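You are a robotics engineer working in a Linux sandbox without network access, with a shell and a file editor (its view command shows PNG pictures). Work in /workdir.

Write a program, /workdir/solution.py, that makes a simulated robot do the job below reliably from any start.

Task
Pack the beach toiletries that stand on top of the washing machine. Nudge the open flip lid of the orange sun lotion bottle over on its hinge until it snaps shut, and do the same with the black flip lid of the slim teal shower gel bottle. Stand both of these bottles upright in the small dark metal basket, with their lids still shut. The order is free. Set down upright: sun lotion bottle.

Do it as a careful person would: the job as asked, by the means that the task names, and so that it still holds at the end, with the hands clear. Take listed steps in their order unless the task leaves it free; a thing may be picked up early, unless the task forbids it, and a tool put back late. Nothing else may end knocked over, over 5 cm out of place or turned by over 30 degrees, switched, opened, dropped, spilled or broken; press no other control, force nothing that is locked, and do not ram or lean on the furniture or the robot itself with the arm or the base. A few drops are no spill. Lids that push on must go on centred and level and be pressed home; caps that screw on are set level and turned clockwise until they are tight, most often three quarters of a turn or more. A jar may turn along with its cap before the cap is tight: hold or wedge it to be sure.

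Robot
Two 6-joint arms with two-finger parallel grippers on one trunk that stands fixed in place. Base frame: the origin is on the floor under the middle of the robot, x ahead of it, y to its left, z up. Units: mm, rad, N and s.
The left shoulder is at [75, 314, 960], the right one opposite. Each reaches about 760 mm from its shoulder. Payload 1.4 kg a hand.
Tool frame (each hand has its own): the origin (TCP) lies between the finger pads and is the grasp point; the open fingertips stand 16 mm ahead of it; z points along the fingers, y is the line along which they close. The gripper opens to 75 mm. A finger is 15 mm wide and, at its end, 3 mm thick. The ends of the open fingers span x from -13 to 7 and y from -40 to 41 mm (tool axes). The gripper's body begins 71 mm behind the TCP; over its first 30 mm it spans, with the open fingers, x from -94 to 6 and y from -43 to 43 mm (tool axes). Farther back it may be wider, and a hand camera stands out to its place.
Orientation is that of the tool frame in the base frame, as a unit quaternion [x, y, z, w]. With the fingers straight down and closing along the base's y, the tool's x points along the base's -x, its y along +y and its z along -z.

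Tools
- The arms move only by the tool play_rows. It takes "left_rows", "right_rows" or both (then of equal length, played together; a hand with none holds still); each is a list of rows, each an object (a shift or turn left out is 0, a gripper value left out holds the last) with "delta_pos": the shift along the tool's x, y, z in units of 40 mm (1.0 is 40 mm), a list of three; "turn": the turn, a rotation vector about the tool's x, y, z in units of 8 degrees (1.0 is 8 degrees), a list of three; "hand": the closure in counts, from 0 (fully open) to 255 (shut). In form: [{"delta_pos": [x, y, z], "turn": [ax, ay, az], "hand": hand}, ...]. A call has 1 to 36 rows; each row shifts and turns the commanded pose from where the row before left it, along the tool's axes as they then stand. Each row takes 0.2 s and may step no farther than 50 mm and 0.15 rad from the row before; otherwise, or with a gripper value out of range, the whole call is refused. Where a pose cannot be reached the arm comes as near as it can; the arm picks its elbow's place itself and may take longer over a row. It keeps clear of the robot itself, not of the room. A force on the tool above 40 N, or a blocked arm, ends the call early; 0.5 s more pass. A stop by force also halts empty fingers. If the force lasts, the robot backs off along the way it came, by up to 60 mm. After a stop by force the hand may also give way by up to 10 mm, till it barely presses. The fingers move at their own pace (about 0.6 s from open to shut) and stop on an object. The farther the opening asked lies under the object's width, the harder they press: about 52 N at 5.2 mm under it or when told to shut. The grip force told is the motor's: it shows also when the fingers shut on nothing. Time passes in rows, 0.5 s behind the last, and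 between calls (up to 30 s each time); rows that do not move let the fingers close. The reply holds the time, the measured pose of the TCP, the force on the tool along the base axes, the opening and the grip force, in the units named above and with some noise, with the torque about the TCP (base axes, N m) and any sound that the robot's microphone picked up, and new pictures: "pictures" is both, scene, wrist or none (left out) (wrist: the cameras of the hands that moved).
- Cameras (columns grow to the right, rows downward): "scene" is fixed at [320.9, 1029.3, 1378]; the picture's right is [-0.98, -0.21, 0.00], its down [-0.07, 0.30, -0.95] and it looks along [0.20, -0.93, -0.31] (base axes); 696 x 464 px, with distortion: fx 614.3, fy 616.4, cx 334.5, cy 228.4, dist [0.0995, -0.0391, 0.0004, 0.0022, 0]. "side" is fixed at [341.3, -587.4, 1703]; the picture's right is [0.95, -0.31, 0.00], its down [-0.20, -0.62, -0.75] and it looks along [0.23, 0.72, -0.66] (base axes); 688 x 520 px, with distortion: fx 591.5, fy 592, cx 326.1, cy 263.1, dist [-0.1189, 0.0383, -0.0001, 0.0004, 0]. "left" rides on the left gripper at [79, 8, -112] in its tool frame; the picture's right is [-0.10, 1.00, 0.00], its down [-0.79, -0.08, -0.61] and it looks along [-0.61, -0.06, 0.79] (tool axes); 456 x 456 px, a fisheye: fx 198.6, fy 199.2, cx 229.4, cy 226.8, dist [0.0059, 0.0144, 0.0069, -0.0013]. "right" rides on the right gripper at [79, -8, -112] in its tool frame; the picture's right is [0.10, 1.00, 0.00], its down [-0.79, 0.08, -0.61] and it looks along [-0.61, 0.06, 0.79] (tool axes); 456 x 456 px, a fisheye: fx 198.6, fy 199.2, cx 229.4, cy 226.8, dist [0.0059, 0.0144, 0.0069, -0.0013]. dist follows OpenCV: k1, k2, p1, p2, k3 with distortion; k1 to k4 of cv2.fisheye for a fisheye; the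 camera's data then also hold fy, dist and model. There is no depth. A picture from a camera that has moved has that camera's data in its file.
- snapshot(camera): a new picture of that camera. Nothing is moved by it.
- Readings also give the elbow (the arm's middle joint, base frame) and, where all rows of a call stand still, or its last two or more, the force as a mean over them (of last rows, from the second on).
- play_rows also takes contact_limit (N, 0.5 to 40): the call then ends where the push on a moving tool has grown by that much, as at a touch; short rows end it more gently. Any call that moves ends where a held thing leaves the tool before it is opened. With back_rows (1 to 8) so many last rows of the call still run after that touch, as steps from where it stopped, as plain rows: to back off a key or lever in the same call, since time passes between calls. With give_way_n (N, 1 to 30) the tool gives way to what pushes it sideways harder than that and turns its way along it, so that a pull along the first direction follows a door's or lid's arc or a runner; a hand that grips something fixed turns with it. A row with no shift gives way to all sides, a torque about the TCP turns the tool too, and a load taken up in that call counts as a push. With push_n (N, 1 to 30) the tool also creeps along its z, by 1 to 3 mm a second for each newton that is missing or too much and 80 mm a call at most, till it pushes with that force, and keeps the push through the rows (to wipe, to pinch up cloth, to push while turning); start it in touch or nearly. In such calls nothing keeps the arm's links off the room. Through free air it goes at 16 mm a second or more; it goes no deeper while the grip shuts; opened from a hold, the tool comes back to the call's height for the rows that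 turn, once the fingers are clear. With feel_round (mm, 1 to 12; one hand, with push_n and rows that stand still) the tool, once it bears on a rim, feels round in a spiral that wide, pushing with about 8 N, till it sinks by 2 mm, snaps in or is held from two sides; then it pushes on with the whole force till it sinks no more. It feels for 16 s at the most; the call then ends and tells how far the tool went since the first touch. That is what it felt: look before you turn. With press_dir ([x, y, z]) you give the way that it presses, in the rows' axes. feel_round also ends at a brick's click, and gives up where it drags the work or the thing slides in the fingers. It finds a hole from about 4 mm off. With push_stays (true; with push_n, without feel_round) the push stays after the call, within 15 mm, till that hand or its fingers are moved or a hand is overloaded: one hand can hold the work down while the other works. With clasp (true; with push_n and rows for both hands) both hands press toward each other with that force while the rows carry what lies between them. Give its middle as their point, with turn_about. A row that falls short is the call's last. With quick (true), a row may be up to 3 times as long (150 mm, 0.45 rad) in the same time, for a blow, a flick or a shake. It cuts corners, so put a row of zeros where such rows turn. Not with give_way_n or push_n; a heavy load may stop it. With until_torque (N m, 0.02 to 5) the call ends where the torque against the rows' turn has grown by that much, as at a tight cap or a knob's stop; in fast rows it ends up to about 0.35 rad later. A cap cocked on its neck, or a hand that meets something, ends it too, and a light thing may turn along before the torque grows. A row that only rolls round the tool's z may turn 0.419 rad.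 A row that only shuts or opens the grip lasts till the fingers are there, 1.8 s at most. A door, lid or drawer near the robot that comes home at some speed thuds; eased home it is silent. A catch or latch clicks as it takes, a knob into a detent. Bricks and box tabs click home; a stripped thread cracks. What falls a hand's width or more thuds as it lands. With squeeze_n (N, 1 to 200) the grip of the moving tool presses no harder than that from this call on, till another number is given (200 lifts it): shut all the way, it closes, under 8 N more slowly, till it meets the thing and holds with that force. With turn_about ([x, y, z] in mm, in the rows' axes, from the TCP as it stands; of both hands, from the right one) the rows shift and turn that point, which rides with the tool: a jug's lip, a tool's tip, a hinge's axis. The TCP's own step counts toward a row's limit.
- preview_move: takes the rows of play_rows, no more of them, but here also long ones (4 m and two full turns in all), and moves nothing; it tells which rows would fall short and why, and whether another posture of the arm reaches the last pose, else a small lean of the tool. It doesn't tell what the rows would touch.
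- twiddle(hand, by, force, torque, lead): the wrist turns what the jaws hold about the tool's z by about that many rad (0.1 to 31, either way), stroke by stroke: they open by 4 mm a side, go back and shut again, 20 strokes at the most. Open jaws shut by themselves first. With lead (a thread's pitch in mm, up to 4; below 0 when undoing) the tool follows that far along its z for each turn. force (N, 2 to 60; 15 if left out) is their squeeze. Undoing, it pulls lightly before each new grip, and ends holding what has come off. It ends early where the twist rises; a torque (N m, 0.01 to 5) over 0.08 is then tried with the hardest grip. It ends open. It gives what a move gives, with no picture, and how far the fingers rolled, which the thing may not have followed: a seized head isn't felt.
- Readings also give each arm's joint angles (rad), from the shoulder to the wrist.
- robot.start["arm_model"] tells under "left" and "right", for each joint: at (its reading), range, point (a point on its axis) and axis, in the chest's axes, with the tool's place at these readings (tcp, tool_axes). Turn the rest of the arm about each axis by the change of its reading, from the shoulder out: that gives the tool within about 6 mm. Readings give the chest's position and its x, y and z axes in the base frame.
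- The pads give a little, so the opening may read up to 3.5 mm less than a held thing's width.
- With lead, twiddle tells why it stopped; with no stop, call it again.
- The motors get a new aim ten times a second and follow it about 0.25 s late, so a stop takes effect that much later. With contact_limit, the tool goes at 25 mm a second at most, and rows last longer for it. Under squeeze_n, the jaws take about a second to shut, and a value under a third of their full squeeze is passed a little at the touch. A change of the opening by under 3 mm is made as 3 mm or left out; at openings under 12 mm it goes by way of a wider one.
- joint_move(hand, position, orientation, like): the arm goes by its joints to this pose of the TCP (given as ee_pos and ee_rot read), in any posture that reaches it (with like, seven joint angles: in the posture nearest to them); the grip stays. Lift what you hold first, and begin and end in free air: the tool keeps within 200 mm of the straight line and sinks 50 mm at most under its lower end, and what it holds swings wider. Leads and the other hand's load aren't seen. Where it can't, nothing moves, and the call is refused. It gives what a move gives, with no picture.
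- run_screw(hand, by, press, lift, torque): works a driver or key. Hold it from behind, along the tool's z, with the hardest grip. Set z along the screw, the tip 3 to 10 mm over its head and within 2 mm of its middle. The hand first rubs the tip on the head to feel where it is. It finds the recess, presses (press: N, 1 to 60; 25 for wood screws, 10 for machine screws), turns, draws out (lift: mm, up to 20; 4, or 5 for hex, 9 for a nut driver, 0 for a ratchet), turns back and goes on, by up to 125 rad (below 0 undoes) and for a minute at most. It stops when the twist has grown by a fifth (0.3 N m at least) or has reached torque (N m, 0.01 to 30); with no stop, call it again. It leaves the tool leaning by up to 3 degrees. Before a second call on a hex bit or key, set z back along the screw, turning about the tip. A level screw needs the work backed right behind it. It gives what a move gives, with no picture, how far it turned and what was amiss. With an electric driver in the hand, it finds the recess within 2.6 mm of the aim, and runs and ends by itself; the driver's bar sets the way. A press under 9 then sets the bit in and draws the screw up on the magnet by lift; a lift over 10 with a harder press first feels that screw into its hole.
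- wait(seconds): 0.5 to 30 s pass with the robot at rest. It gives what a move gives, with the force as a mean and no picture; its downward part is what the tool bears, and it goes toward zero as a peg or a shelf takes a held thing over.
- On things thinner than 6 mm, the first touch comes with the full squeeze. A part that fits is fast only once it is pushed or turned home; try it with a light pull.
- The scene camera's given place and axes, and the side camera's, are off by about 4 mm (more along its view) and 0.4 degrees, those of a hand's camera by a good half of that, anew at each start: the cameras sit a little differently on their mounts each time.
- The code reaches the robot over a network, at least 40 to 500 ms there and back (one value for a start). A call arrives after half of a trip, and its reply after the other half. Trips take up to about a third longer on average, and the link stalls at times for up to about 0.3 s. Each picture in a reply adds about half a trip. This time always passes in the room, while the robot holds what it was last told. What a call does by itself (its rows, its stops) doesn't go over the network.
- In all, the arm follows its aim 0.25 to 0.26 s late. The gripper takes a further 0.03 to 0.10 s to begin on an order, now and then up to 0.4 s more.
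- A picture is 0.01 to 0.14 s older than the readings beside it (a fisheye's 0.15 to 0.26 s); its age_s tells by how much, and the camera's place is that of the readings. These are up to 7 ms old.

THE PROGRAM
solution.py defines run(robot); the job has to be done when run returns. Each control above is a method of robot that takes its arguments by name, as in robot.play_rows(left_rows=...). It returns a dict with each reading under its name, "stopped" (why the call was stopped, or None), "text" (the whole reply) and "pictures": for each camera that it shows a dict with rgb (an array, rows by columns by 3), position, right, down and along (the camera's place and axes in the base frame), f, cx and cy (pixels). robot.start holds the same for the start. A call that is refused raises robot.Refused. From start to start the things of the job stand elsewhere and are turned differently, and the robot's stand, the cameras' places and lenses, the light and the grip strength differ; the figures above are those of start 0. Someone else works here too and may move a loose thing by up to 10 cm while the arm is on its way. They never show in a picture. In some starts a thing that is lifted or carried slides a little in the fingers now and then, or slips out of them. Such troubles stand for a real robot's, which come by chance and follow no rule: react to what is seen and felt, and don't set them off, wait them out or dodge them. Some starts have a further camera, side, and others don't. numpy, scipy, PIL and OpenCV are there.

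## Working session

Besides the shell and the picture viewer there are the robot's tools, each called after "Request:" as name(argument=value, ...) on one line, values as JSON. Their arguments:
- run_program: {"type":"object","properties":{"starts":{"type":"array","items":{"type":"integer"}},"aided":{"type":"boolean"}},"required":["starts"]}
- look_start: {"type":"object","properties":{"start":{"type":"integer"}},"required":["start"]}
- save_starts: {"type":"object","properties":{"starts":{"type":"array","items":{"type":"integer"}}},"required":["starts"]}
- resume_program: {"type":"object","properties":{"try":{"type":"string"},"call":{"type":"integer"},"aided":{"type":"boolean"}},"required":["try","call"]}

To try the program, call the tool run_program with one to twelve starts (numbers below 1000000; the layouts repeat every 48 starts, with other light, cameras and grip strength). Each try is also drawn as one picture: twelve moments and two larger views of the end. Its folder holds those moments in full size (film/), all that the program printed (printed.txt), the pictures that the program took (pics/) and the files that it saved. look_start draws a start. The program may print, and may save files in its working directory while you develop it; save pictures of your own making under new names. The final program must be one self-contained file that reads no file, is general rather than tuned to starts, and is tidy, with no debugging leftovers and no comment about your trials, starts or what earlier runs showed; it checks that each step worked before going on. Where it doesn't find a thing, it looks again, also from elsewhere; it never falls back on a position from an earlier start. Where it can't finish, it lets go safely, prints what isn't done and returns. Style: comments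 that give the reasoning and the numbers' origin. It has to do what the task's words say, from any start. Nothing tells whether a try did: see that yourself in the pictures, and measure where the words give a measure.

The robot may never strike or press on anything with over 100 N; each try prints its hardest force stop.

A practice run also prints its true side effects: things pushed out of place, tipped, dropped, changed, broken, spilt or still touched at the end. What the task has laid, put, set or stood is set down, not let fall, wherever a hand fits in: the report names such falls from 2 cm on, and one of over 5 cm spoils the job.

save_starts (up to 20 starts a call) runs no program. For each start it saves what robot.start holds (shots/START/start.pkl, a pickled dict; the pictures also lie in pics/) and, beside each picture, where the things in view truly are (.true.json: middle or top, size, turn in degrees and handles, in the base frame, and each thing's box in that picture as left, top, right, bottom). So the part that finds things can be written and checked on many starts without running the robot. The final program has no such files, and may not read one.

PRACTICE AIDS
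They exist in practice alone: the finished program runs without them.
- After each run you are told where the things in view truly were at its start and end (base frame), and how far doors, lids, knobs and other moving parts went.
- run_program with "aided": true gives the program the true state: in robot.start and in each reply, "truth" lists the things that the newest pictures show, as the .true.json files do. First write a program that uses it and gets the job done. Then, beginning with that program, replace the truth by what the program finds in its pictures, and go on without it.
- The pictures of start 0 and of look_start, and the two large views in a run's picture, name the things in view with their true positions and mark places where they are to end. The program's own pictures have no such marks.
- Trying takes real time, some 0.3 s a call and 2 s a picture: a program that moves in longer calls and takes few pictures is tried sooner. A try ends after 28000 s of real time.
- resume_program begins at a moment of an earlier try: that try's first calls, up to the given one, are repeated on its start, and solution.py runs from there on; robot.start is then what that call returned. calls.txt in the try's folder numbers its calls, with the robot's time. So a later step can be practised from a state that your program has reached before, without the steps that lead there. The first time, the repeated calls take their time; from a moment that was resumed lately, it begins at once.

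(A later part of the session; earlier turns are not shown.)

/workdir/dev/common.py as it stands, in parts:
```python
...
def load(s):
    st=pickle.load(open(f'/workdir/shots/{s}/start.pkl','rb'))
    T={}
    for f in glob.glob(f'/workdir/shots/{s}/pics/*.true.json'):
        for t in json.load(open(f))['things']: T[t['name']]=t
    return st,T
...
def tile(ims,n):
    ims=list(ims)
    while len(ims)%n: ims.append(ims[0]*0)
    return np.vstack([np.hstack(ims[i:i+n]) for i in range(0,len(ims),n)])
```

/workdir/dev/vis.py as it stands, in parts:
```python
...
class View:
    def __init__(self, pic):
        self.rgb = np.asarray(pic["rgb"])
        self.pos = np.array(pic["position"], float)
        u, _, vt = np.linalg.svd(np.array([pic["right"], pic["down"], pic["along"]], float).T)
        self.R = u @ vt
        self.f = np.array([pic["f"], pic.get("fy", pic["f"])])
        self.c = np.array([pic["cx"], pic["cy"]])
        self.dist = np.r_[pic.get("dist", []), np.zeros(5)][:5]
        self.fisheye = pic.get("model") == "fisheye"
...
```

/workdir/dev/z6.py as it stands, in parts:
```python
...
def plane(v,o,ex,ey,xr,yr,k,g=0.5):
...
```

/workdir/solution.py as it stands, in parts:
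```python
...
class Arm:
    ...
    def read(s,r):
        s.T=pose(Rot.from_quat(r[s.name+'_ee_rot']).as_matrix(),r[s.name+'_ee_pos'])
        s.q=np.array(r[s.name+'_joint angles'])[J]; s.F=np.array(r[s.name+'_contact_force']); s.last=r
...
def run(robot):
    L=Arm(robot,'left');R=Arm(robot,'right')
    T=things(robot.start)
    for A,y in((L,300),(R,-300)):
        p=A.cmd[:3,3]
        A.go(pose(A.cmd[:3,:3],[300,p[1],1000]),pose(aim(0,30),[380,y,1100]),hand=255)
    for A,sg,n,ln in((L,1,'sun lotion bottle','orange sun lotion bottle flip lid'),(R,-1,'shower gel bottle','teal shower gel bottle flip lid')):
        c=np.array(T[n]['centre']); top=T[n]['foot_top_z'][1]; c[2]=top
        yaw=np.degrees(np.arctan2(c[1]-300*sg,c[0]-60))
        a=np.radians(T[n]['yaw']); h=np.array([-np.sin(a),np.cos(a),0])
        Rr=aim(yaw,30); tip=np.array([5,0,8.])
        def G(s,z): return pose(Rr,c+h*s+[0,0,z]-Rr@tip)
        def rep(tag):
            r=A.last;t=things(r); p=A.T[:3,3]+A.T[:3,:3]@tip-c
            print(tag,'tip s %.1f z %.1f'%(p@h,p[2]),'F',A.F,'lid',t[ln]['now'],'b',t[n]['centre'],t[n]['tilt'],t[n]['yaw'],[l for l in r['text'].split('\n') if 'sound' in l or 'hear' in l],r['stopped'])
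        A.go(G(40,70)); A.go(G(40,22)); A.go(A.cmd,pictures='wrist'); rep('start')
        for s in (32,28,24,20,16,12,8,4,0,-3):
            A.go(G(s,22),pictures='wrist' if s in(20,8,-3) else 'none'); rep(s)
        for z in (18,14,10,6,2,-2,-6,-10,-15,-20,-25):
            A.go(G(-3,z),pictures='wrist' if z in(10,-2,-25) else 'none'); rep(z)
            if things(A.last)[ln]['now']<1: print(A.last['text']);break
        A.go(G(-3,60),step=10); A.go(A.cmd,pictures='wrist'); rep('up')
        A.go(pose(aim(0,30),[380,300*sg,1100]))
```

View /workdir/dev/m1.png

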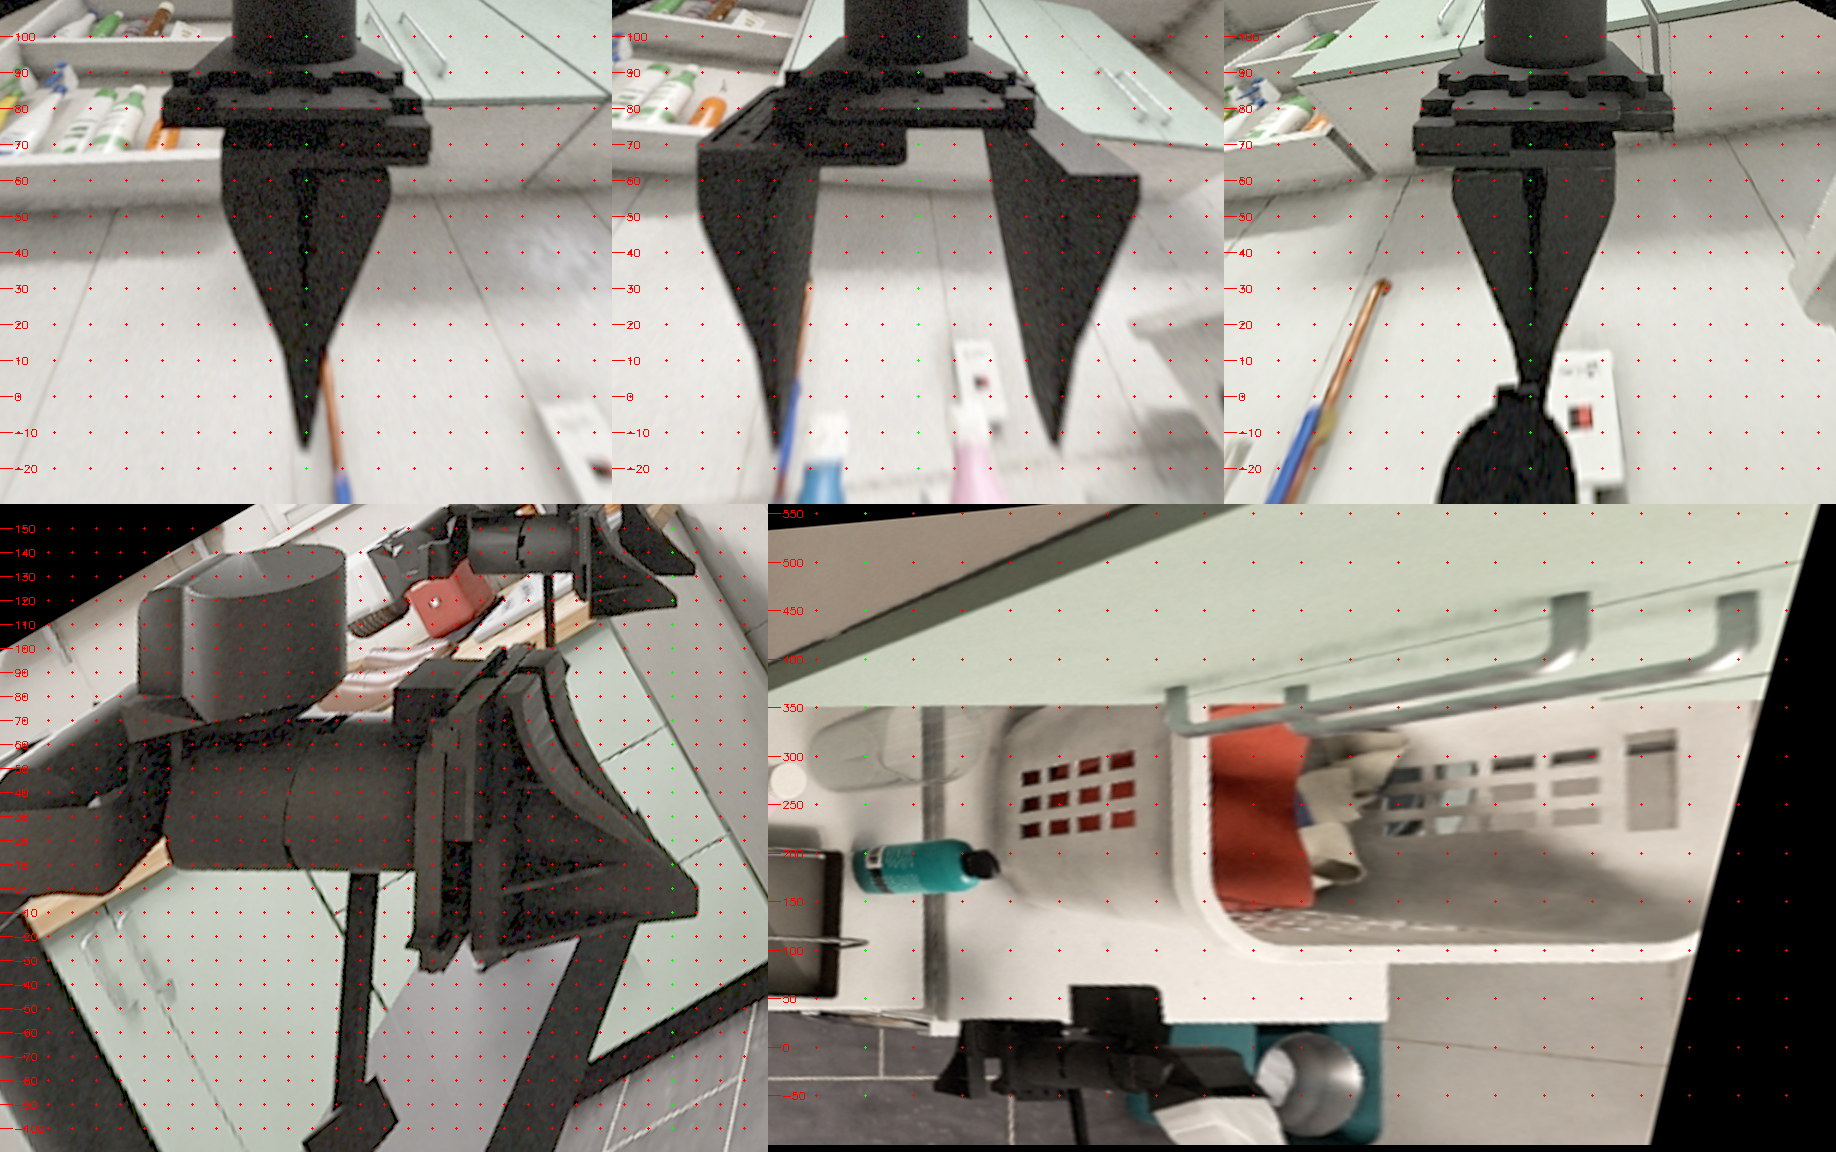

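```bash
cd /workdir/dev; cat > z7.py <<'E'
from z6 import *
ims=[]
for s in (8,6,22):
    st,T=load(s); o=np.array(T['washing machine program dial']['pivot']); o[2]=0
    ims.append(plane(View(st['pictures']['scene']),o+[0,-330,0],np.array([-1.,0,0]),np.array([0,0,1.]),(-500,50),(800,1300),1.1,0.8))
for s in (20,24,14):
    st,T=load(s); o=np.array(T['washing machine program dial']['pivot']); o[2]=0
    ims.append(plane(View(st['pictures']['side']),o+[0,0,1120],np.array([0,-1.,0]),np.array([1.,0,0]),(0,550),(-50,450),1.1,0.8))
ims=[cv2.resize(i,(605,550)) for i in ims]
cv2.imwrite('m1.png',tile(ims,3))
E
python3 z7.py
```

```text
(no output)
```

View /workdir/dev/m1.png

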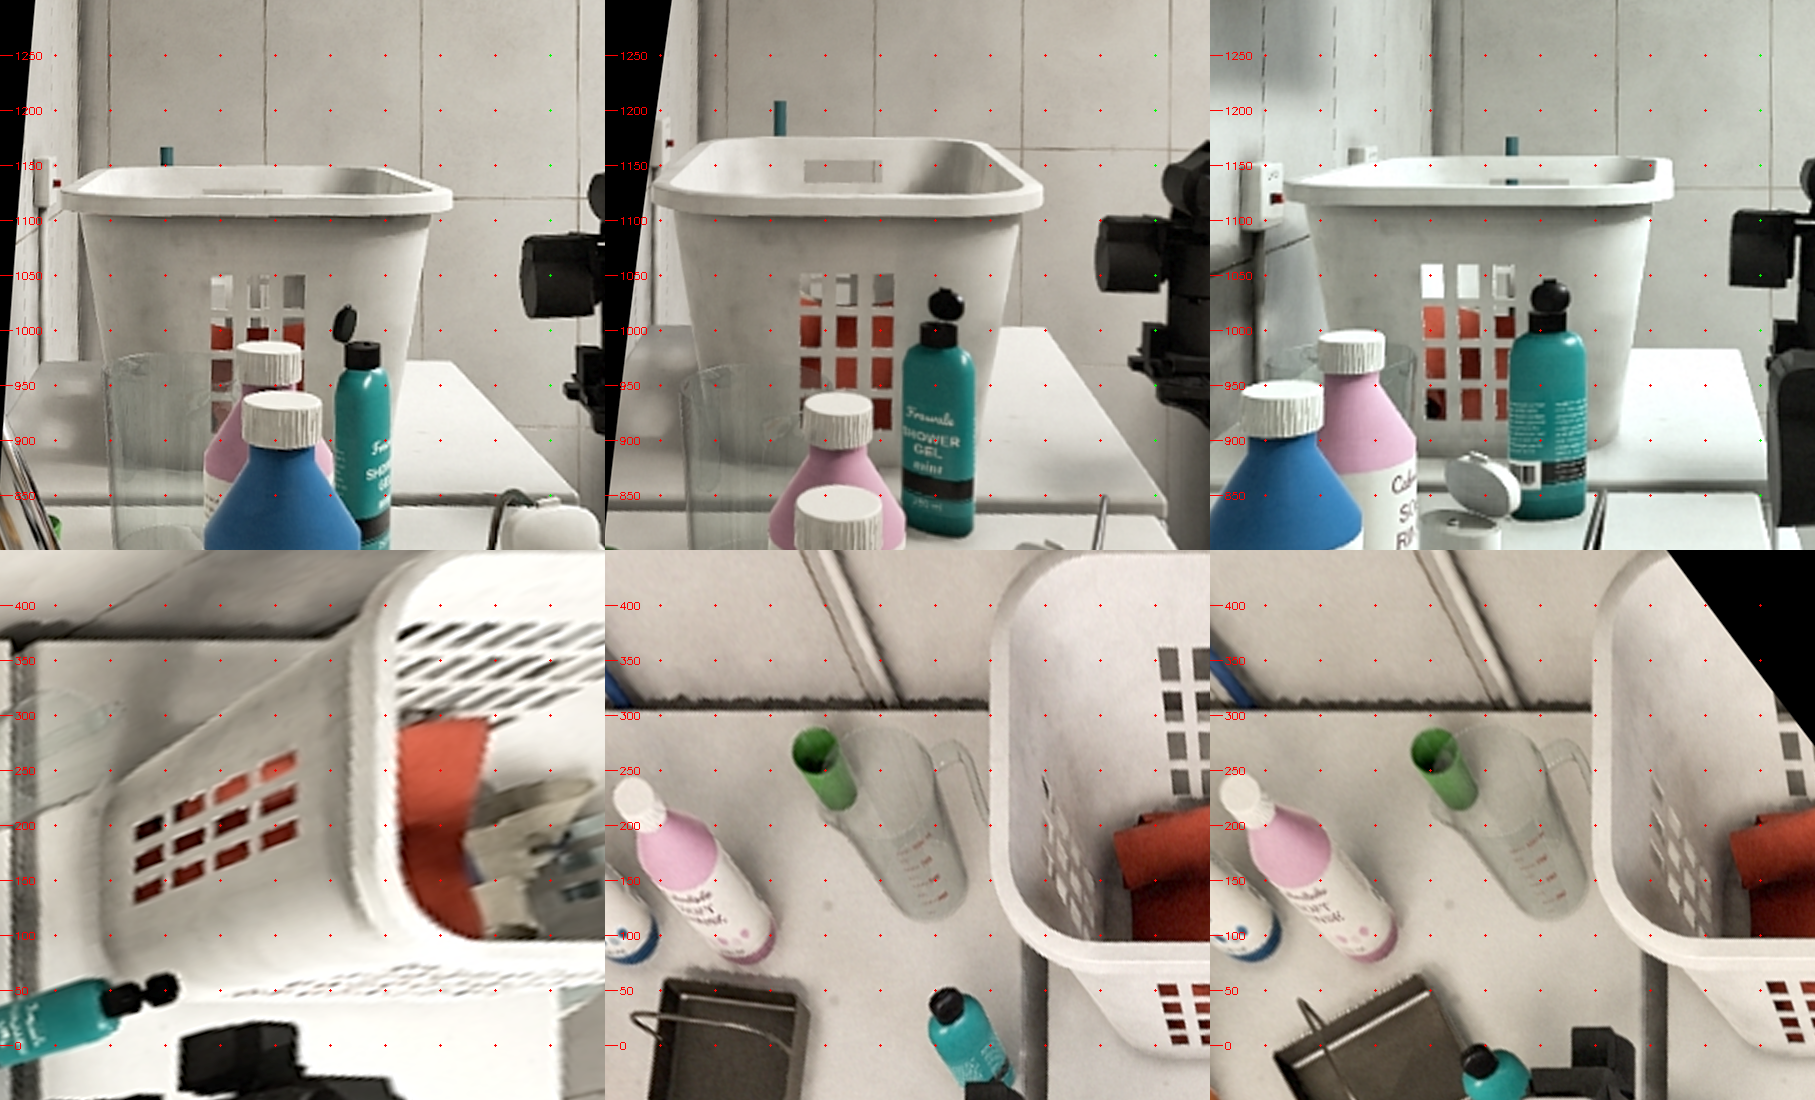

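```bash
mkdir -p /workdir/src; cd /workdir/src; cat > a_base.py <<'E'
import cv2
import numpy as np
from scipy.spatial.transform import Rotation

UP = np.array([0.0, 0.0, 1.0])
WORKTOP = 850.0   # standard appliance height; only the first guess, each close look measures it


class Setback(Exception):
    """A step did not work; the job is looked at afresh and the step is tried again."""


# ------------------------------------------------------------------ geometry

def unit(v):
    v = np.asarray(v, float)
    return v / np.maximum(np.linalg.norm(v, axis=-1, keepdims=True), 1e-12)


def rot(v):
    return Rotation.from_rotvec(v).as_matrix()


def rotvec(R):
    return Rotation.from_matrix(R).as_rotvec()


def spin(degrees):
    return rot(UP * np.radians(degrees))


def pose(R, p):
    T = np.eye(4)
    T[:3, :3], T[:3, 3] = R, p
    return T


def place(T, points):
    return np.asarray(points, float) @ T[:3, :3].T + T[:3, 3]


def shifted(T, by):
    return pose(T[:3, :3], T[:3, 3] + by)


def heading(v):
    return np.degrees(np.arctan2(v[1], v[0]))


def lean(T):
    """Degrees between a thing's own z and the vertical."""
    return np.degrees(np.arccos(np.clip(T[2, 2], -1, 1)))


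def aim(yaw, pitch, roll=0.0):
    """Tool axes with the fingers heading for yaw, pitch degrees under level, the camera below."""
    fingers_down = np.diag([-1.0, 1.0, -1.0])
    return spin(yaw) @ rot([0, np.radians(pitch - 90), 0]) @ fingers_down @ spin(roll)


def oval(a, b, z, power=2.4, n=48):
    """A level superellipse; 2.4 is the squareness of the bottles' sections."""
    t = (np.arange(n) + 0.5) * 2 * np.pi / n
    x, y = (np.sign(c) * np.abs(c) ** (2 / power) for c in (np.cos(t), np.sin(t)))
    return np.stack([a * x, b * y, np.full(n, z)], -1)


def box(xs, ys, zs):
    return np.array([[x, y, z] for x in xs for y in ys for z in zs], float)


def finger(side, opening):
    """Corners of one finger in tool axes: a triangular plate, 3 mm thick at its end, 24 at its root."""
    outline = [(7, 16, 3), (-11, 16, 3), (7, -55, 24), (-94, -55, 24), (7, -68, 24), (-94, -68, 24)]
    return np.array([[x, side * (opening / 2 + y), z] for x, z, thick in outline for y in (0, thick)])


PALM = box((-94, 7), (-43, 43), (-66, -101))
WRIST = box((-74, -14), (-30, 30), (-101, -200))
E
cat > b_vision.py <<'E'


# ------------------------------------------------------------------ pictures

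def sample(image, uv):
    """Bilinear samples of an image at any array of pixel positions; 0 outside it."""
    points = np.asarray(uv, np.float32).reshape(-1, 2)
    padded = np.vstack([points, np.zeros((-len(points) % 512, 2), np.float32)])
    values = cv2.remap(image, padded.reshape(-1, 512, 2), None, cv2.INTER_LINEAR)
    values = values.reshape(len(padded), *image.shape[2:])[:len(points)]
    return values.reshape(np.shape(uv)[:-1] + image.shape[2:])


class View:
    """One picture with its camera. `free` is 1 where the picture shows the room."""

    def __init__(self, picture):
        self.rgb = np.ascontiguousarray(picture["rgb"]).astype(np.uint8)
        self.colour = self.rgb.astype(np.float32)
        self.grey = self.colour.mean(2)
        self.hsv = cv2.cvtColor(cv2.GaussianBlur(self.colour, (0, 0), 0.8) / 255, cv2.COLOR_RGB2HSV)
        self.pos = np.array(picture["position"], float)
        u, _, vt = np.linalg.svd(np.array([picture[k] for k in ("right", "down", "along")], float).T)
        self.R = u @ vt
        self.f = np.array([picture["f"], picture.get("fy", picture["f"])], float)
        self.c = np.array([picture["cx"], picture["cy"]], float)
        self.dist = np.r_[picture.get("dist", []), np.zeros(5)][:5]
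        self.fisheye = picture.get("model") == "fisheye"
        self.free = np.zeros(self.grey.shape, np.float32)
        self.free[3:-3, 3:-3] = 1
        if self.fisheye:
            rows, columns = np.indices(self.grey.shape)
            self.free *= np.hypot(columns - self.c[0], rows - self.c[1]) < min(self.grey.shape) / 2 - 6

    def pixels(self, q):
        """Pixels of points given in the camera's own axes (OpenCV's two lens models)."""
        k = self.dist
        if self.fisheye:
            r = np.hypot(q[..., 0], q[..., 1]) + 1e-9
            t = np.minimum(np.arctan2(r, q[..., 2]), 1.9)
            t = t * np.polyval([k[3], k[2], k[1], k[0], 1], t * t)
            return self.c + self.f * q[..., :2] * (t / r)[..., None]
        x, y = (np.clip(q[..., i] / np.maximum(q[..., 2], 1e-6), -1.1, 1.1) for i in (0, 1))
        r2 = x * x + y * y
        g = np.polyval([k[4], k[1], k[0], 1], r2)
        return self.c + self.f * np.stack([x * g + 2 * k[2] * x * y + k[3] * (r2 + 2 * x * x),
                                           y * g + 2 * k[3] * x * y + k[2] * (r2 + 2 * y * y)], -1)

    def project(self, points):
        return self.pixels((np.asarray(points, float) - self.pos) @ self.R)

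    def flat(self, points, centre):
        """Points as an ideal camera here would see them, aimed at centre: mm at its distance."""
        w = unit(centre - self.pos)
        a = unit(np.cross(w, self.R[:, 1]))
        d = points - self.pos
        scale = np.linalg.norm(centre - self.pos) / np.maximum(d @ w, 1)
        return (np.stack([d @ a, d @ np.cross(w, a)], -1) * scale[:, None]).astype(np.float32)

    def outline(self, corners):
        """Points in space along the outline of a convex body, and their outward normals in pixels."""
        centre = corners.mean(0)
        a = corners[cv2.convexHull(self.flat(corners, centre), returnPoints=False)[:, 0]]
        b = np.roll(a, -1, 0)
        run = np.r_[0, np.cumsum(np.linalg.norm(self.project(b) - self.project(a), axis=1) + 1e-6)]
        count = int(np.clip(run[-1] / 2.5, 24, 160))
        at = (np.arange(count) + 0.5) * run[-1] / count
        k = np.searchsorted(run, at) - 1
        points = a[k] + (b - a)[k] * ((at - run[k]) / np.diff(run)[k])[:, None]
        uv = self.project(points)
        normals = unit(self.project(points + 0.2 * unit(b - a)[k]) - uv) @ [[0, -1], [1, 0]]
        return points, normals * np.sign(np.sum(normals * (uv - self.project(centre))))

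    def depth_in(self, points, corners):
        """How many mm the points lie inside the outline of a convex body (below 0: outside)."""
        centre = corners.mean(0)
        hull = cv2.convexHull(self.flat(corners, centre))[:, 0]
        outward = unit(np.roll(hull, -1, 0) - hull) @ [[0, -1], [1, 0]]
        return -((self.flat(points, centre)[:, None] - hull) * outward).sum(-1).max(1)

    def hide(self, corners):
        """Marks the picture of a convex body as not showing the room."""
        polygon = np.round(self.project(self.outline(corners)[0])).astype(np.int32)
        cv2.fillPoly(self.free, [polygon], 0)
        cv2.polylines(self.free, [polygon], True, 0, 5)

    def shows(self, points):
        return sample(self.free, self.project(points)) > 0.9

    def tint(self, hue, spread, saturation):
        """0 to 1 for each pixel: how well it matches a strong colour."""
        h, s, v = np.moveaxis(self.hsv, 2, 0)
        return (np.clip((spread - np.abs((h - hue + 180) % 360 - 180)) / 6, 0, 1)
                * np.clip((s - saturation) / 0.12, 0, 1) * np.clip((v - 0.07) / 0.05, 0, 1))


def seek_edges(view, image, points, normals, reach):
    """Along each normal, within reach pixels: where the image falls most steeply, and by how much.

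    Of a colour image any change counts. Nearer edges are preferred.
    """
    step = max(0.5, reach / 8)
    s = np.arange(-np.ceil(reach / step) - 2, np.ceil(reach / step) + 3) * step
    line = view.project(points)[:, None] + s[:, None] * normals[:, None]
    along = (normals @ [[0, -1], [1, 0]])[:, None]
    profile = np.mean([sample(image, line + o * along) for o in (-0.8, 0, 0.8)], 0)
    fall, s = profile[:, :-4] - profile[:, 4:], s[2:-2]
    if fall.ndim == 3:
        fall = np.linalg.norm(fall, axis=-1)
    k = np.clip((fall * np.exp(-0.5 * (s / reach) ** 2)).argmax(1), 1, len(s) - 2)
    a, b, c = (fall[np.arange(len(k)), k + i] for i in (-1, 0, 1))
    offset = s[k] + step / 2 * np.clip((a - c) / np.minimum(a - 2 * b + c, -1e-6), -1, 1)
    return offset, b * ((b >= a) & (b >= c))


def straight_lines(view):
    """The two end rays of each straight line in a fisheye picture, found in five unbent cut-outs."""
    f, half = 260.0, 200
    rows, columns = np.mgrid[-half:half + 1, -half:half + 1]
    grid = np.stack([columns / f, rows / f, np.ones(rows.shape)], -1)
    detector = cv2.createLineSegmentDetector(cv2.LSD_REFINE_STD, 0.8, 0.6, 1.0)
    ends = [np.zeros((0, 2, 3))]
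    for turn in ((0, 0, 0), (0.5, 0.6, 0), (0.5, -0.6, 0), (-0.5, 0.65, 0), (-0.5, -0.65, 0)):
        uv = view.pixels(grid @ rot(turn).T).astype(np.float32)
        found = detector.detect(cv2.remap(view.grey.astype(np.uint8), uv, None, cv2.INTER_CUBIC))[0]
        if found is not None:
            xy = (found.reshape(-1, 2, 2) - half) / f
            ends.append(unit(np.dstack([xy, np.ones((len(xy), 2))])) @ rot(turn).T)
    a, b = np.moveaxis(np.vstack(ends), 1, 0)
    keep = np.linalg.norm(a - b, axis=1) > 0.07
    for t in (0.1, 0.5, 0.9):
        keep &= sample(view.free, view.pixels(a + t * (b - a))) > 0.5
    return a[keep], b[keep]


def true_axes(view, doubt):
    """A hand camera's true axes, from a guess that may be off by doubt (rad).

    Tile joints, cupboards and machines run along the base axes, so the camera is turned until
    the planes through their lines hold those axes. Other lines lose their weight as the
    tolerance narrows.
    """
    a, b = straight_lines(view)
    length, normal, middle = np.linalg.norm(a - b, axis=1), unit(np.cross(a, b)), unit(a + b)
    noise = 0.002 + 0.0012 / length   # each end is good to about a quarter of a pixel
    R, each = view.R, np.arange(len(a))
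    for slack in np.r_[np.geomspace(doubt, 0.006, 8), np.zeros(4)]:
        lever = np.sqrt(np.maximum(1 - (middle @ R.T) ** 2, 0.05))
        miss = normal @ R.T / lever
        axis = np.abs(miss).argmin(1)
        miss = miss[each, axis]
        J = np.cross(normal @ R.T, np.eye(3)[axis]) / lever[each, axis, None]
        variance = noise ** 2 + slack ** 2
        weight = (length / 0.15 if slack else 1) / variance / (1 + miss ** 2 / (2 * variance)) ** 2
        H = (J.T * weight) @ J + np.eye(3) / doubt ** 2
        R = rot(-np.linalg.solve(H, J.T @ (weight * miss) + rotvec(R @ view.R.T) / doubt ** 2)) @ R
    return R


def fit(thing, T, views, doubt, play, reaches=(12, 9, 6, 4, 3, 2, 2, 2)):
    """Moves a thing's model from pose T until its outline lies on the edges in all the views.

    doubt: how far T may be off (3 x mm, 3 x degrees, base axes). play: how far each camera may
    stand from its given place (mm). Returns the pose, the thing's pose as each view has it, and
    for each view the share of the outline that has an edge within a pixel.
    """
    spread = np.r_[doubt[:3], np.radians(doubt[3:]), np.repeat(np.broadcast_to(play, len(views)), 3)]
    x, shares = np.zeros(len(spread)), np.zeros(len(views))

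    def posed(i=None):
        now = pose(rot(x[3:6]) @ T[:3, :3], T[:3, 3] + x[:3])
        return now if i is None else shifted(now, x[6 + 3 * i:9 + 3 * i])

    for reach in reaches:
        H = np.diag(1 / spread ** 2)
        g = -H @ x
        for i, view in enumerate(views):
            points, normals, offset, found = thing.edges(view, posed(i), reach)
            shown = view.shows(points)
            shares[i] = np.sum(shown & found & (np.abs(offset) < 1)) / max(shown.sum(), 0.4 * len(shown))
            points, normals, offset = (a[shown & found] for a in (points, normals, offset))
            uv = view.project(points)
            slope = np.stack([((view.project(points + 0.1 * e) - uv) * normals).sum(1) / 0.1
                              for e in np.eye(3)], -1)
            J = np.zeros((len(points), len(x)))
            J[:, :3] = J[:, 6 + 3 * i:9 + 3 * i] = slope
            J[:, 3:6] = np.cross(points - posed(i)[:3, 3], slope)
            scale = max(0.6, reach / 3)
            weight = 1 / (scale ** 2 + offset ** 2)
            weight *= scale ** 2 * weight
            H += (J.T * weight) @ J
            g += J.T @ (weight * offset)
        x += np.linalg.solve(H, g)
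    return posed(), [posed(i) for i in range(len(views))], shares
E
cat > c_things.py <<'E'


# ------------------------------------------------------------------ the things

AREA = np.stack(np.meshgrid(np.arange(380.0, 960, 5), np.arange(-520.0, 560, 5), indexing="ij"), -1)


def on_worktop(xy, height=0.0):
    return np.concatenate([xy, np.full(xy.shape[:-1] + (1,), WORKTOP + height)], -1)


def strong(fall, least):
    """Edges that are at least a third as strong as the outline's good ones."""
    return fall > max(least, np.percentile(fall, 75) / 3)


class Bottle:
    """A flip-top bottle. Own axes: origin under its foot, x along its width, hinge on the +y side."""

    HINGE = 13.0   # from the bottle's axis to the hinge, on the cap's top rim

    def __init__(self, name, hand, sections, cap, lid_thickness, colour, contrast):
        """sections and cap: (half width, half depth, height), measured off pictures."""
        self.name, self.hand, self.colour, self.contrast = name, hand, colour, np.float32(contrast)
        self.shoulder, self.height, self.lid_thickness = sections[-1][2], cap[2], lid_thickness
        self.body = np.vstack([oval(*section) for section in sections])
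        self.cap = np.vstack([oval(cap[0], cap[1], z) for z in (self.shoulder, self.height)])
        self.shut_lid = np.vstack([oval(cap[0] - inset, cap[1] - inset, self.height + z) for inset, z
                                   in ((0, 0.5), (0, lid_thickness - 2), (2, lid_thickness))])
        self.hinge = np.array([0, self.HINGE, self.height])
        self.T = None

    def lid(self, angle):
        return (self.shut_lid - self.hinge) @ rot([-np.radians(angle), 0, 0]).T + self.hinge

    def edges(self, view, T, reach):
        """The border of the coloured body: against the room, and against the cap."""
        body, cap = place(T, self.body), place(T, self.cap)
        (a, a_normals), (b, b_normals) = view.outline(body), view.outline(cap)
        bare, seam = view.depth_in(a, cap) < -0.7, view.depth_in(b, body) > 1
        points, normals = np.vstack([a[bare], b[seam]]), np.vstack([a_normals[bare], -b_normals[seam]])
        offset, fall = seek_edges(view, view.colour @ self.contrast, points, normals, reach)
        return points, normals, offset, strong(fall, 8)

    def likeness(self, view, feet):
        """For each place, up to 1: the colour is there where the body would be, and not around it."""
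        tint, across = view.tint(*self.colour), unit(np.cross(feet - view.pos, UP))

        def mean(spots):
            return np.mean([sample(tint, view.project(feet + UP * z + across * y)) for y, z in spots], 0)

        inside = [(y, z) for y in (-10, 10) for z in np.linspace(6, self.shoulder - 10, 7)]
        around = [(y, z) for y in (-45, 45) for z in (30, 100)] + [(0, -40), (0, self.shoulder + 40)]
        return mean(inside) - mean(around)

    def lid_match(self, view, T, angle):
        """The share of the lid's outline, at this angle, along which the picture has an edge."""
        points, normals = view.outline(place(T, self.lid(angle)))
        offset, fall = seek_edges(view, view.colour, points, normals, 2)
        hidden = np.maximum(view.depth_in(points, place(T, self.cap)), view.depth_in(points, place(T, self.body)))
        use = view.shows(points) & (hidden < -1)
        return np.sum(use * np.clip(fall / 25, 0, 1) * np.exp(-offset ** 2)) / max(use.sum(), 0.3 * len(use))


def toiletries():
    """Colour: hue, its tolerance and the least saturation. Contrast: RGB weights, 0 on any grey."""
    lotion = Bottle("sun lotion bottle", "left",
                    [(23, 10.5, 0), (26.7, 14.6, 4), (29.2, 16.1, 15), (31.7, 17.2, 35), (32.8, 17.8, 55),
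                     (32.3, 17.6, 75), (30.8, 16.9, 95), (27.2, 14.9, 115), (23.7, 12.9, 135.4)],
                    (23.6, 13, 151.6), 8, (21, 19, 0.55), (1, 0, -1))
    gel = Bottle("shower gel bottle", "right",
                 [(28.8, 15.6, 0), (31.5, 17.2, 4), (32.7, 17.7, 12), (32.7, 17.7, 133), (30.4, 16.6, 143.5),
                  (26.3, 14.6, 150.5), (19.8, 13.4, 154.5), (16.2, 12.6, 155.9)],
                 (16.2, 12.6, 171.8), 8, (178, 22, 0.35), (-1, 0.7, 0.3))
    return [lotion, gel]


class Basket:
    """The tray. Own axes: origin under its middle, y along its length, handle on the -y side."""

    HALF = np.array([80.0, 100.0])
    WALL, FLOOR, RIM = 3.0, 4.0, 35.0
    HANDLE_Y, HANDLE_TOP = -25.0, 103.0

    def __init__(self):
        t = np.linspace(0, np.pi / 2, 5)
        arc = np.stack([np.cos(t), np.sin(t)], -1)
        corner = self.HALF - 10 + 10 * arc
        self.tray = np.array([[sx * x, sy * y, z] for x, y in corner for sx in (-1, 1) for sy in (-1, 1)
                              for z in (1, self.RIM)])
        # The wire's middle line: a leg, a bend of 40 mm radius and a straight top, mirrored.
        half = np.vstack([[[79, 42], [79, 51]], [39, 60] + 40 * arc, [[28, 100], [17, 100], [6, 100]]])
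        arch = np.vstack([half, half[::-1] * [-1, 1]])
        self.handle = np.insert(arch, 1, self.HANDLE_Y, axis=1)
        self.T = None

    def edges(self, view, T, reach):
        points, normals = view.outline(place(T, self.tray))
        offset, fall = seek_edges(view, -view.grey, points, normals, reach)
        return points, normals, offset, strong(fall, 15)

    def guesses(self, views):
        """Poses at which a dark rectangle with a light surround lies on the worktop, best first."""
        dark, seen = 0, 1e-3
        for view in views:
            uv = view.project(on_worktop(AREA, self.RIM / 2))
            grey, free = sample(view.grey, uv), sample(view.free, uv) > 0.9
            if free.any():
                dark = dark + free * np.clip(1.5 - 2.2 * grey / np.percentile(grey[free], 80), 0, 1)
                seen = seen + free
        grid = np.stack(np.mgrid[-36:37, -36:37], -1) * 5.0
        found = []
        for yaw in range(0, 180, 10):
            beyond = (np.abs(grid @ spin(yaw)[:2, :2]) - self.HALF).max(-1)
            inside, around = beyond < 0, (beyond > 10) & (beyond < 45)
            score = cv2.filter2D(np.float32(dark / seen), -1, inside / inside.sum() - around / around.sum())
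            best = np.unravel_index(score.argmax(), score.shape)
            found.append((score[best], pose(spin(yaw), on_worktop(AREA[best]))))
        return [T for _, T in sorted(found, key=lambda item: -item[0])]

    def handle_match(self, view, T):
        """How clearly a thin line, darker or lighter than both its sides, runs along the handle."""
        points = place(T, self.handle)
        uv = view.project(points)
        normals = unit(np.gradient(uv, axis=0)) @ [[0, -1], [1, 0]]
        gap = 1.5 + 4 * view.f[0] / np.linalg.norm(points - view.pos, axis=1)
        light = np.log(view.grey + 20)
        best = 0
        for shift in (-1.5, -0.75, 0, 0.75, 1.5):
            a, b, c = (sample(light, uv + normals * (shift + k * gap)[:, None]) for k in (-1, 0, 1))
            best = np.maximum(best, np.maximum(np.minimum(a, c) - b, b - np.maximum(a, c)))
        return np.mean(np.clip(best / 0.2, 0, 1) * view.shows(points))
E
cat > d_arm.py <<'E'


# ------------------------------------------------------------------ the arms

class Arm:
    """One arm. Goals are true tool axes with TCP positions as the motors read them.

    The readings are some degrees and millimetres off. Each look measures the turn (`twist`), and
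    things are measured from this hand's camera, so that the shift drops out.
    """

    JOINTS = [0, 1, 3, 4, 5, 6]   # the third of the seven readings is a fixed dummy

    def __init__(self, robot, name):
        self.robot, self.name, self.side = robot, name, 1 if name == "left" else -1
        model, chest = robot.start["arm_model"][name], np.array(robot.start["chest position"])
        self.zero, self.limits, self.axes, self.pivots = (
            np.array(model[key], float)[self.JOINTS] for key in ("at", "range", "axis", "point"))
        self.axes, self.pivots = unit(self.axes), self.pivots + chest
        u, _, vt = np.linalg.svd(np.array(model["tool_axes"]).T)
        self.zero_tool = pose(u @ vt, model["tcp"] + chest)
        self.twist, self.looked = np.eye(3), False
        self.heard = []
        self.note(robot.start)
        self.command = self.read.copy()

    def note(self, reply):
        def get(key):
            return np.array(reply[f"{self.name}_{key}"], float)

        self.read = pose(Rotation.from_quat(get("ee_rot")).as_matrix(), get("ee_pos"))
        self.joints, self.opening = get("joint angles")[self.JOINTS], float(get("gripper_width"))
        self.force = get("contact_force")

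    @property
    def tool(self):
        return pose(self.read[:3, :3] @ self.twist, self.read[:3, 3])

    def as_read(self, goal):
        return pose(goal[:3, :3] @ self.twist.T, goal[:3, 3])

    def radial(self, point):
        """The heading from the shoulder to a point."""
        return heading(point - self.pivots[0])

    def forward(self, joints):
        """The tool's pose and its Jacobian; a radian counts like 200 mm."""
        T, axes, pivots = np.eye(4), [], []
        for R, axis, pivot in zip(rot(self.axes * (joints - self.zero)[:, None]), self.axes, self.pivots):
            axes.append(T[:3, :3] @ axis)
            pivots.append(place(T, pivot))
            T = T @ pose(R, pivot - R @ pivot)
        T = T @ self.zero_tool
        return T, np.vstack([np.cross(axes, T[:3, 3] - pivots).T, 200 * np.array(axes).T])

    def solve(self, goal):
        """Joint angles for a goal, elbow up and 0.1 rad inside all limits, or None."""
        goal, joints = self.as_read(goal), self.joints
        low, high = self.limits[:, 0] + 0.1, self.limits[:, 1] - 0.1
        low[2] = 0.55   # the elbow is straight at 0.24 rad; this keeps 6 mm of reach in hand
        for _ in range(25):
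            T, J = self.forward(joints)
            miss = np.r_[goal[:3, 3] - T[:3, 3], 200 * rotvec(goal[:3, :3] @ T[:3, :3].T)]
            if np.linalg.norm(miss) < 0.5:
                return joints
            step = np.linalg.solve(J.T @ J + 25 * np.eye(6), J.T @ miss)
            joints = np.clip(joints + step / max(1, np.abs(step).max() / 0.5), low, high)
        return None

    def play(self, rows, **options):
        for first in range(0, len(rows), 36):
            reply = self.robot.play_rows(**{f"{self.name}_rows": rows[first:first + 36]}, **options)
            self.note(reply)
            if reply["stopped"]:
                self.command = self.read.copy()
                raise Setback(f"the {self.name} arm was stopped: {reply['stopped']}")

    def drive(self, commands, pace):
        """Takes the commanded pose through these, pace mm a row; 300 mm count like a radian."""
        rows = []
        for command in commands:
            turn, shift = rotvec(self.command[:3, :3].T @ command[:3, :3]), command[:3, 3] - self.command[:3, 3]
            count = 1 + int(max(np.linalg.norm(shift), 300 * np.linalg.norm(turn)) / pace)
            for k in range(count):
                axes = self.command[:3, :3] @ rot(turn * k / count)
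                rows.append({"delta_pos": (shift @ axes / count / 40).tolist(),
                             "turn": (np.degrees(turn) / count / 8).tolist()})
            self.command = command
        self.play(rows)

    def move(self, *goals, pace=25):
        self.drive([self.as_read(goal) for goal in goals], pace)

    def nudge(self, goal, gain=1.0, pace=6):
        """Adds what is missing to the command, which also works off joint friction and sag."""
        goal = self.as_read(goal)
        turn = rot(gain * rotvec(goal[:3, :3] @ self.read[:3, :3].T))
        self.drive([pose(turn @ self.command[:3, :3],
                         self.command[:3, 3] + gain * (goal[:3, 3] - self.read[:3, 3]))], pace)

    def settle(self, goal, within=1.2):
        for _ in range(6):
            if np.linalg.norm(goal[:3, 3] - self.read[:3, 3]) < within:
                break
            self.nudge(goal, 0.75)

    def grip(self, opening, **options):
        self.play([{"hand": int(round(255 * (1 - opening / 75)))}], **options)

    def look(self):
        """A picture from this hand's camera with its true pose. The pause outlasts the picture's age."""
        self.note(self.robot.wait(seconds=0.5))
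        view = View(self.robot.snapshot(camera=self.name)["pictures"][self.name])
        mount = np.linalg.inv(self.read) @ pose(view.R, view.pos)
        for part in (finger(-1, self.opening), finger(1, self.opening), PALM, WRIST):
            view.hide(place(self.read, part))
        view.R = self.tool[:3, :3] @ mount[:3, :3]
        view.R = true_axes(view, 0.03 if self.looked else 0.1)
        self.twist, self.looked = self.read[:3, :3].T @ view.R @ mount[:3, :3].T, True
        view.pos = place(self.tool, mount[:3, 3])
        return view
E
cat > ../dev/rec.py <<'E'


# ---- development only
import pickle as _pk, copy as _cp
class Rec:
    def __init__(s, robot):
        s.r=robot; s.start=robot.start; s.Refused=robot.Refused; s.log=[('start',{},robot.start)]; s.truth={}
        s._t(robot.start)
    def _t(s,r):
        for t in r.get('truth',[]) or []: s.truth[t['name']]=t
    def __getattr__(s,n):
        f=getattr(s.r,n)
        def g(**k):
            r=f(**k); s.log.append((n,k,r)); s._t(r)
            extra={a:b for a,b in r.items() if not a.startswith(('left_','right_','chest')) and a not in('stopped','text','time','truth','pictures','taken')}
            if extra or r.get('stopped'): print('   [call %d t=%s]'%(len(s.log)-1,r.get('time')),extra,r.get('stopped') or '')
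            return r
        return g
    def save(s): _pk.dump(s.log,open('log.pkl','wb'))
E
cat > ../dev/e4.py <<'E'
def run(robot):
    robot=Rec(robot)
    arms=[Arm(robot,n) for n in('left','right')]
    views=[]
    for A in arms:
        p=A.read[:3,3]
        A.move(pose(A.read[:3,:3],[min(p[0],330),p[1]*0.5+150*A.side,980]),pose(aim(-20*A.side,45),[400,260*A.side,1120]))
    for A in arms: views.append(A.look())
    for c in('scene','side'): views.append(View(robot.snapshot(camera=c)['pictures'][c]))
    for A in arms: print(A.name,np.degrees(rotvec(A.twist)).round(1),A.joints)
    robot.save()
E
cd ..; cat src/a_base.py src/b_vision.py src/c_things.py src/d_arm.py dev/rec.py dev/e4.py > solution.py; python3 -c "import solution"
```

```text
(no output)
```

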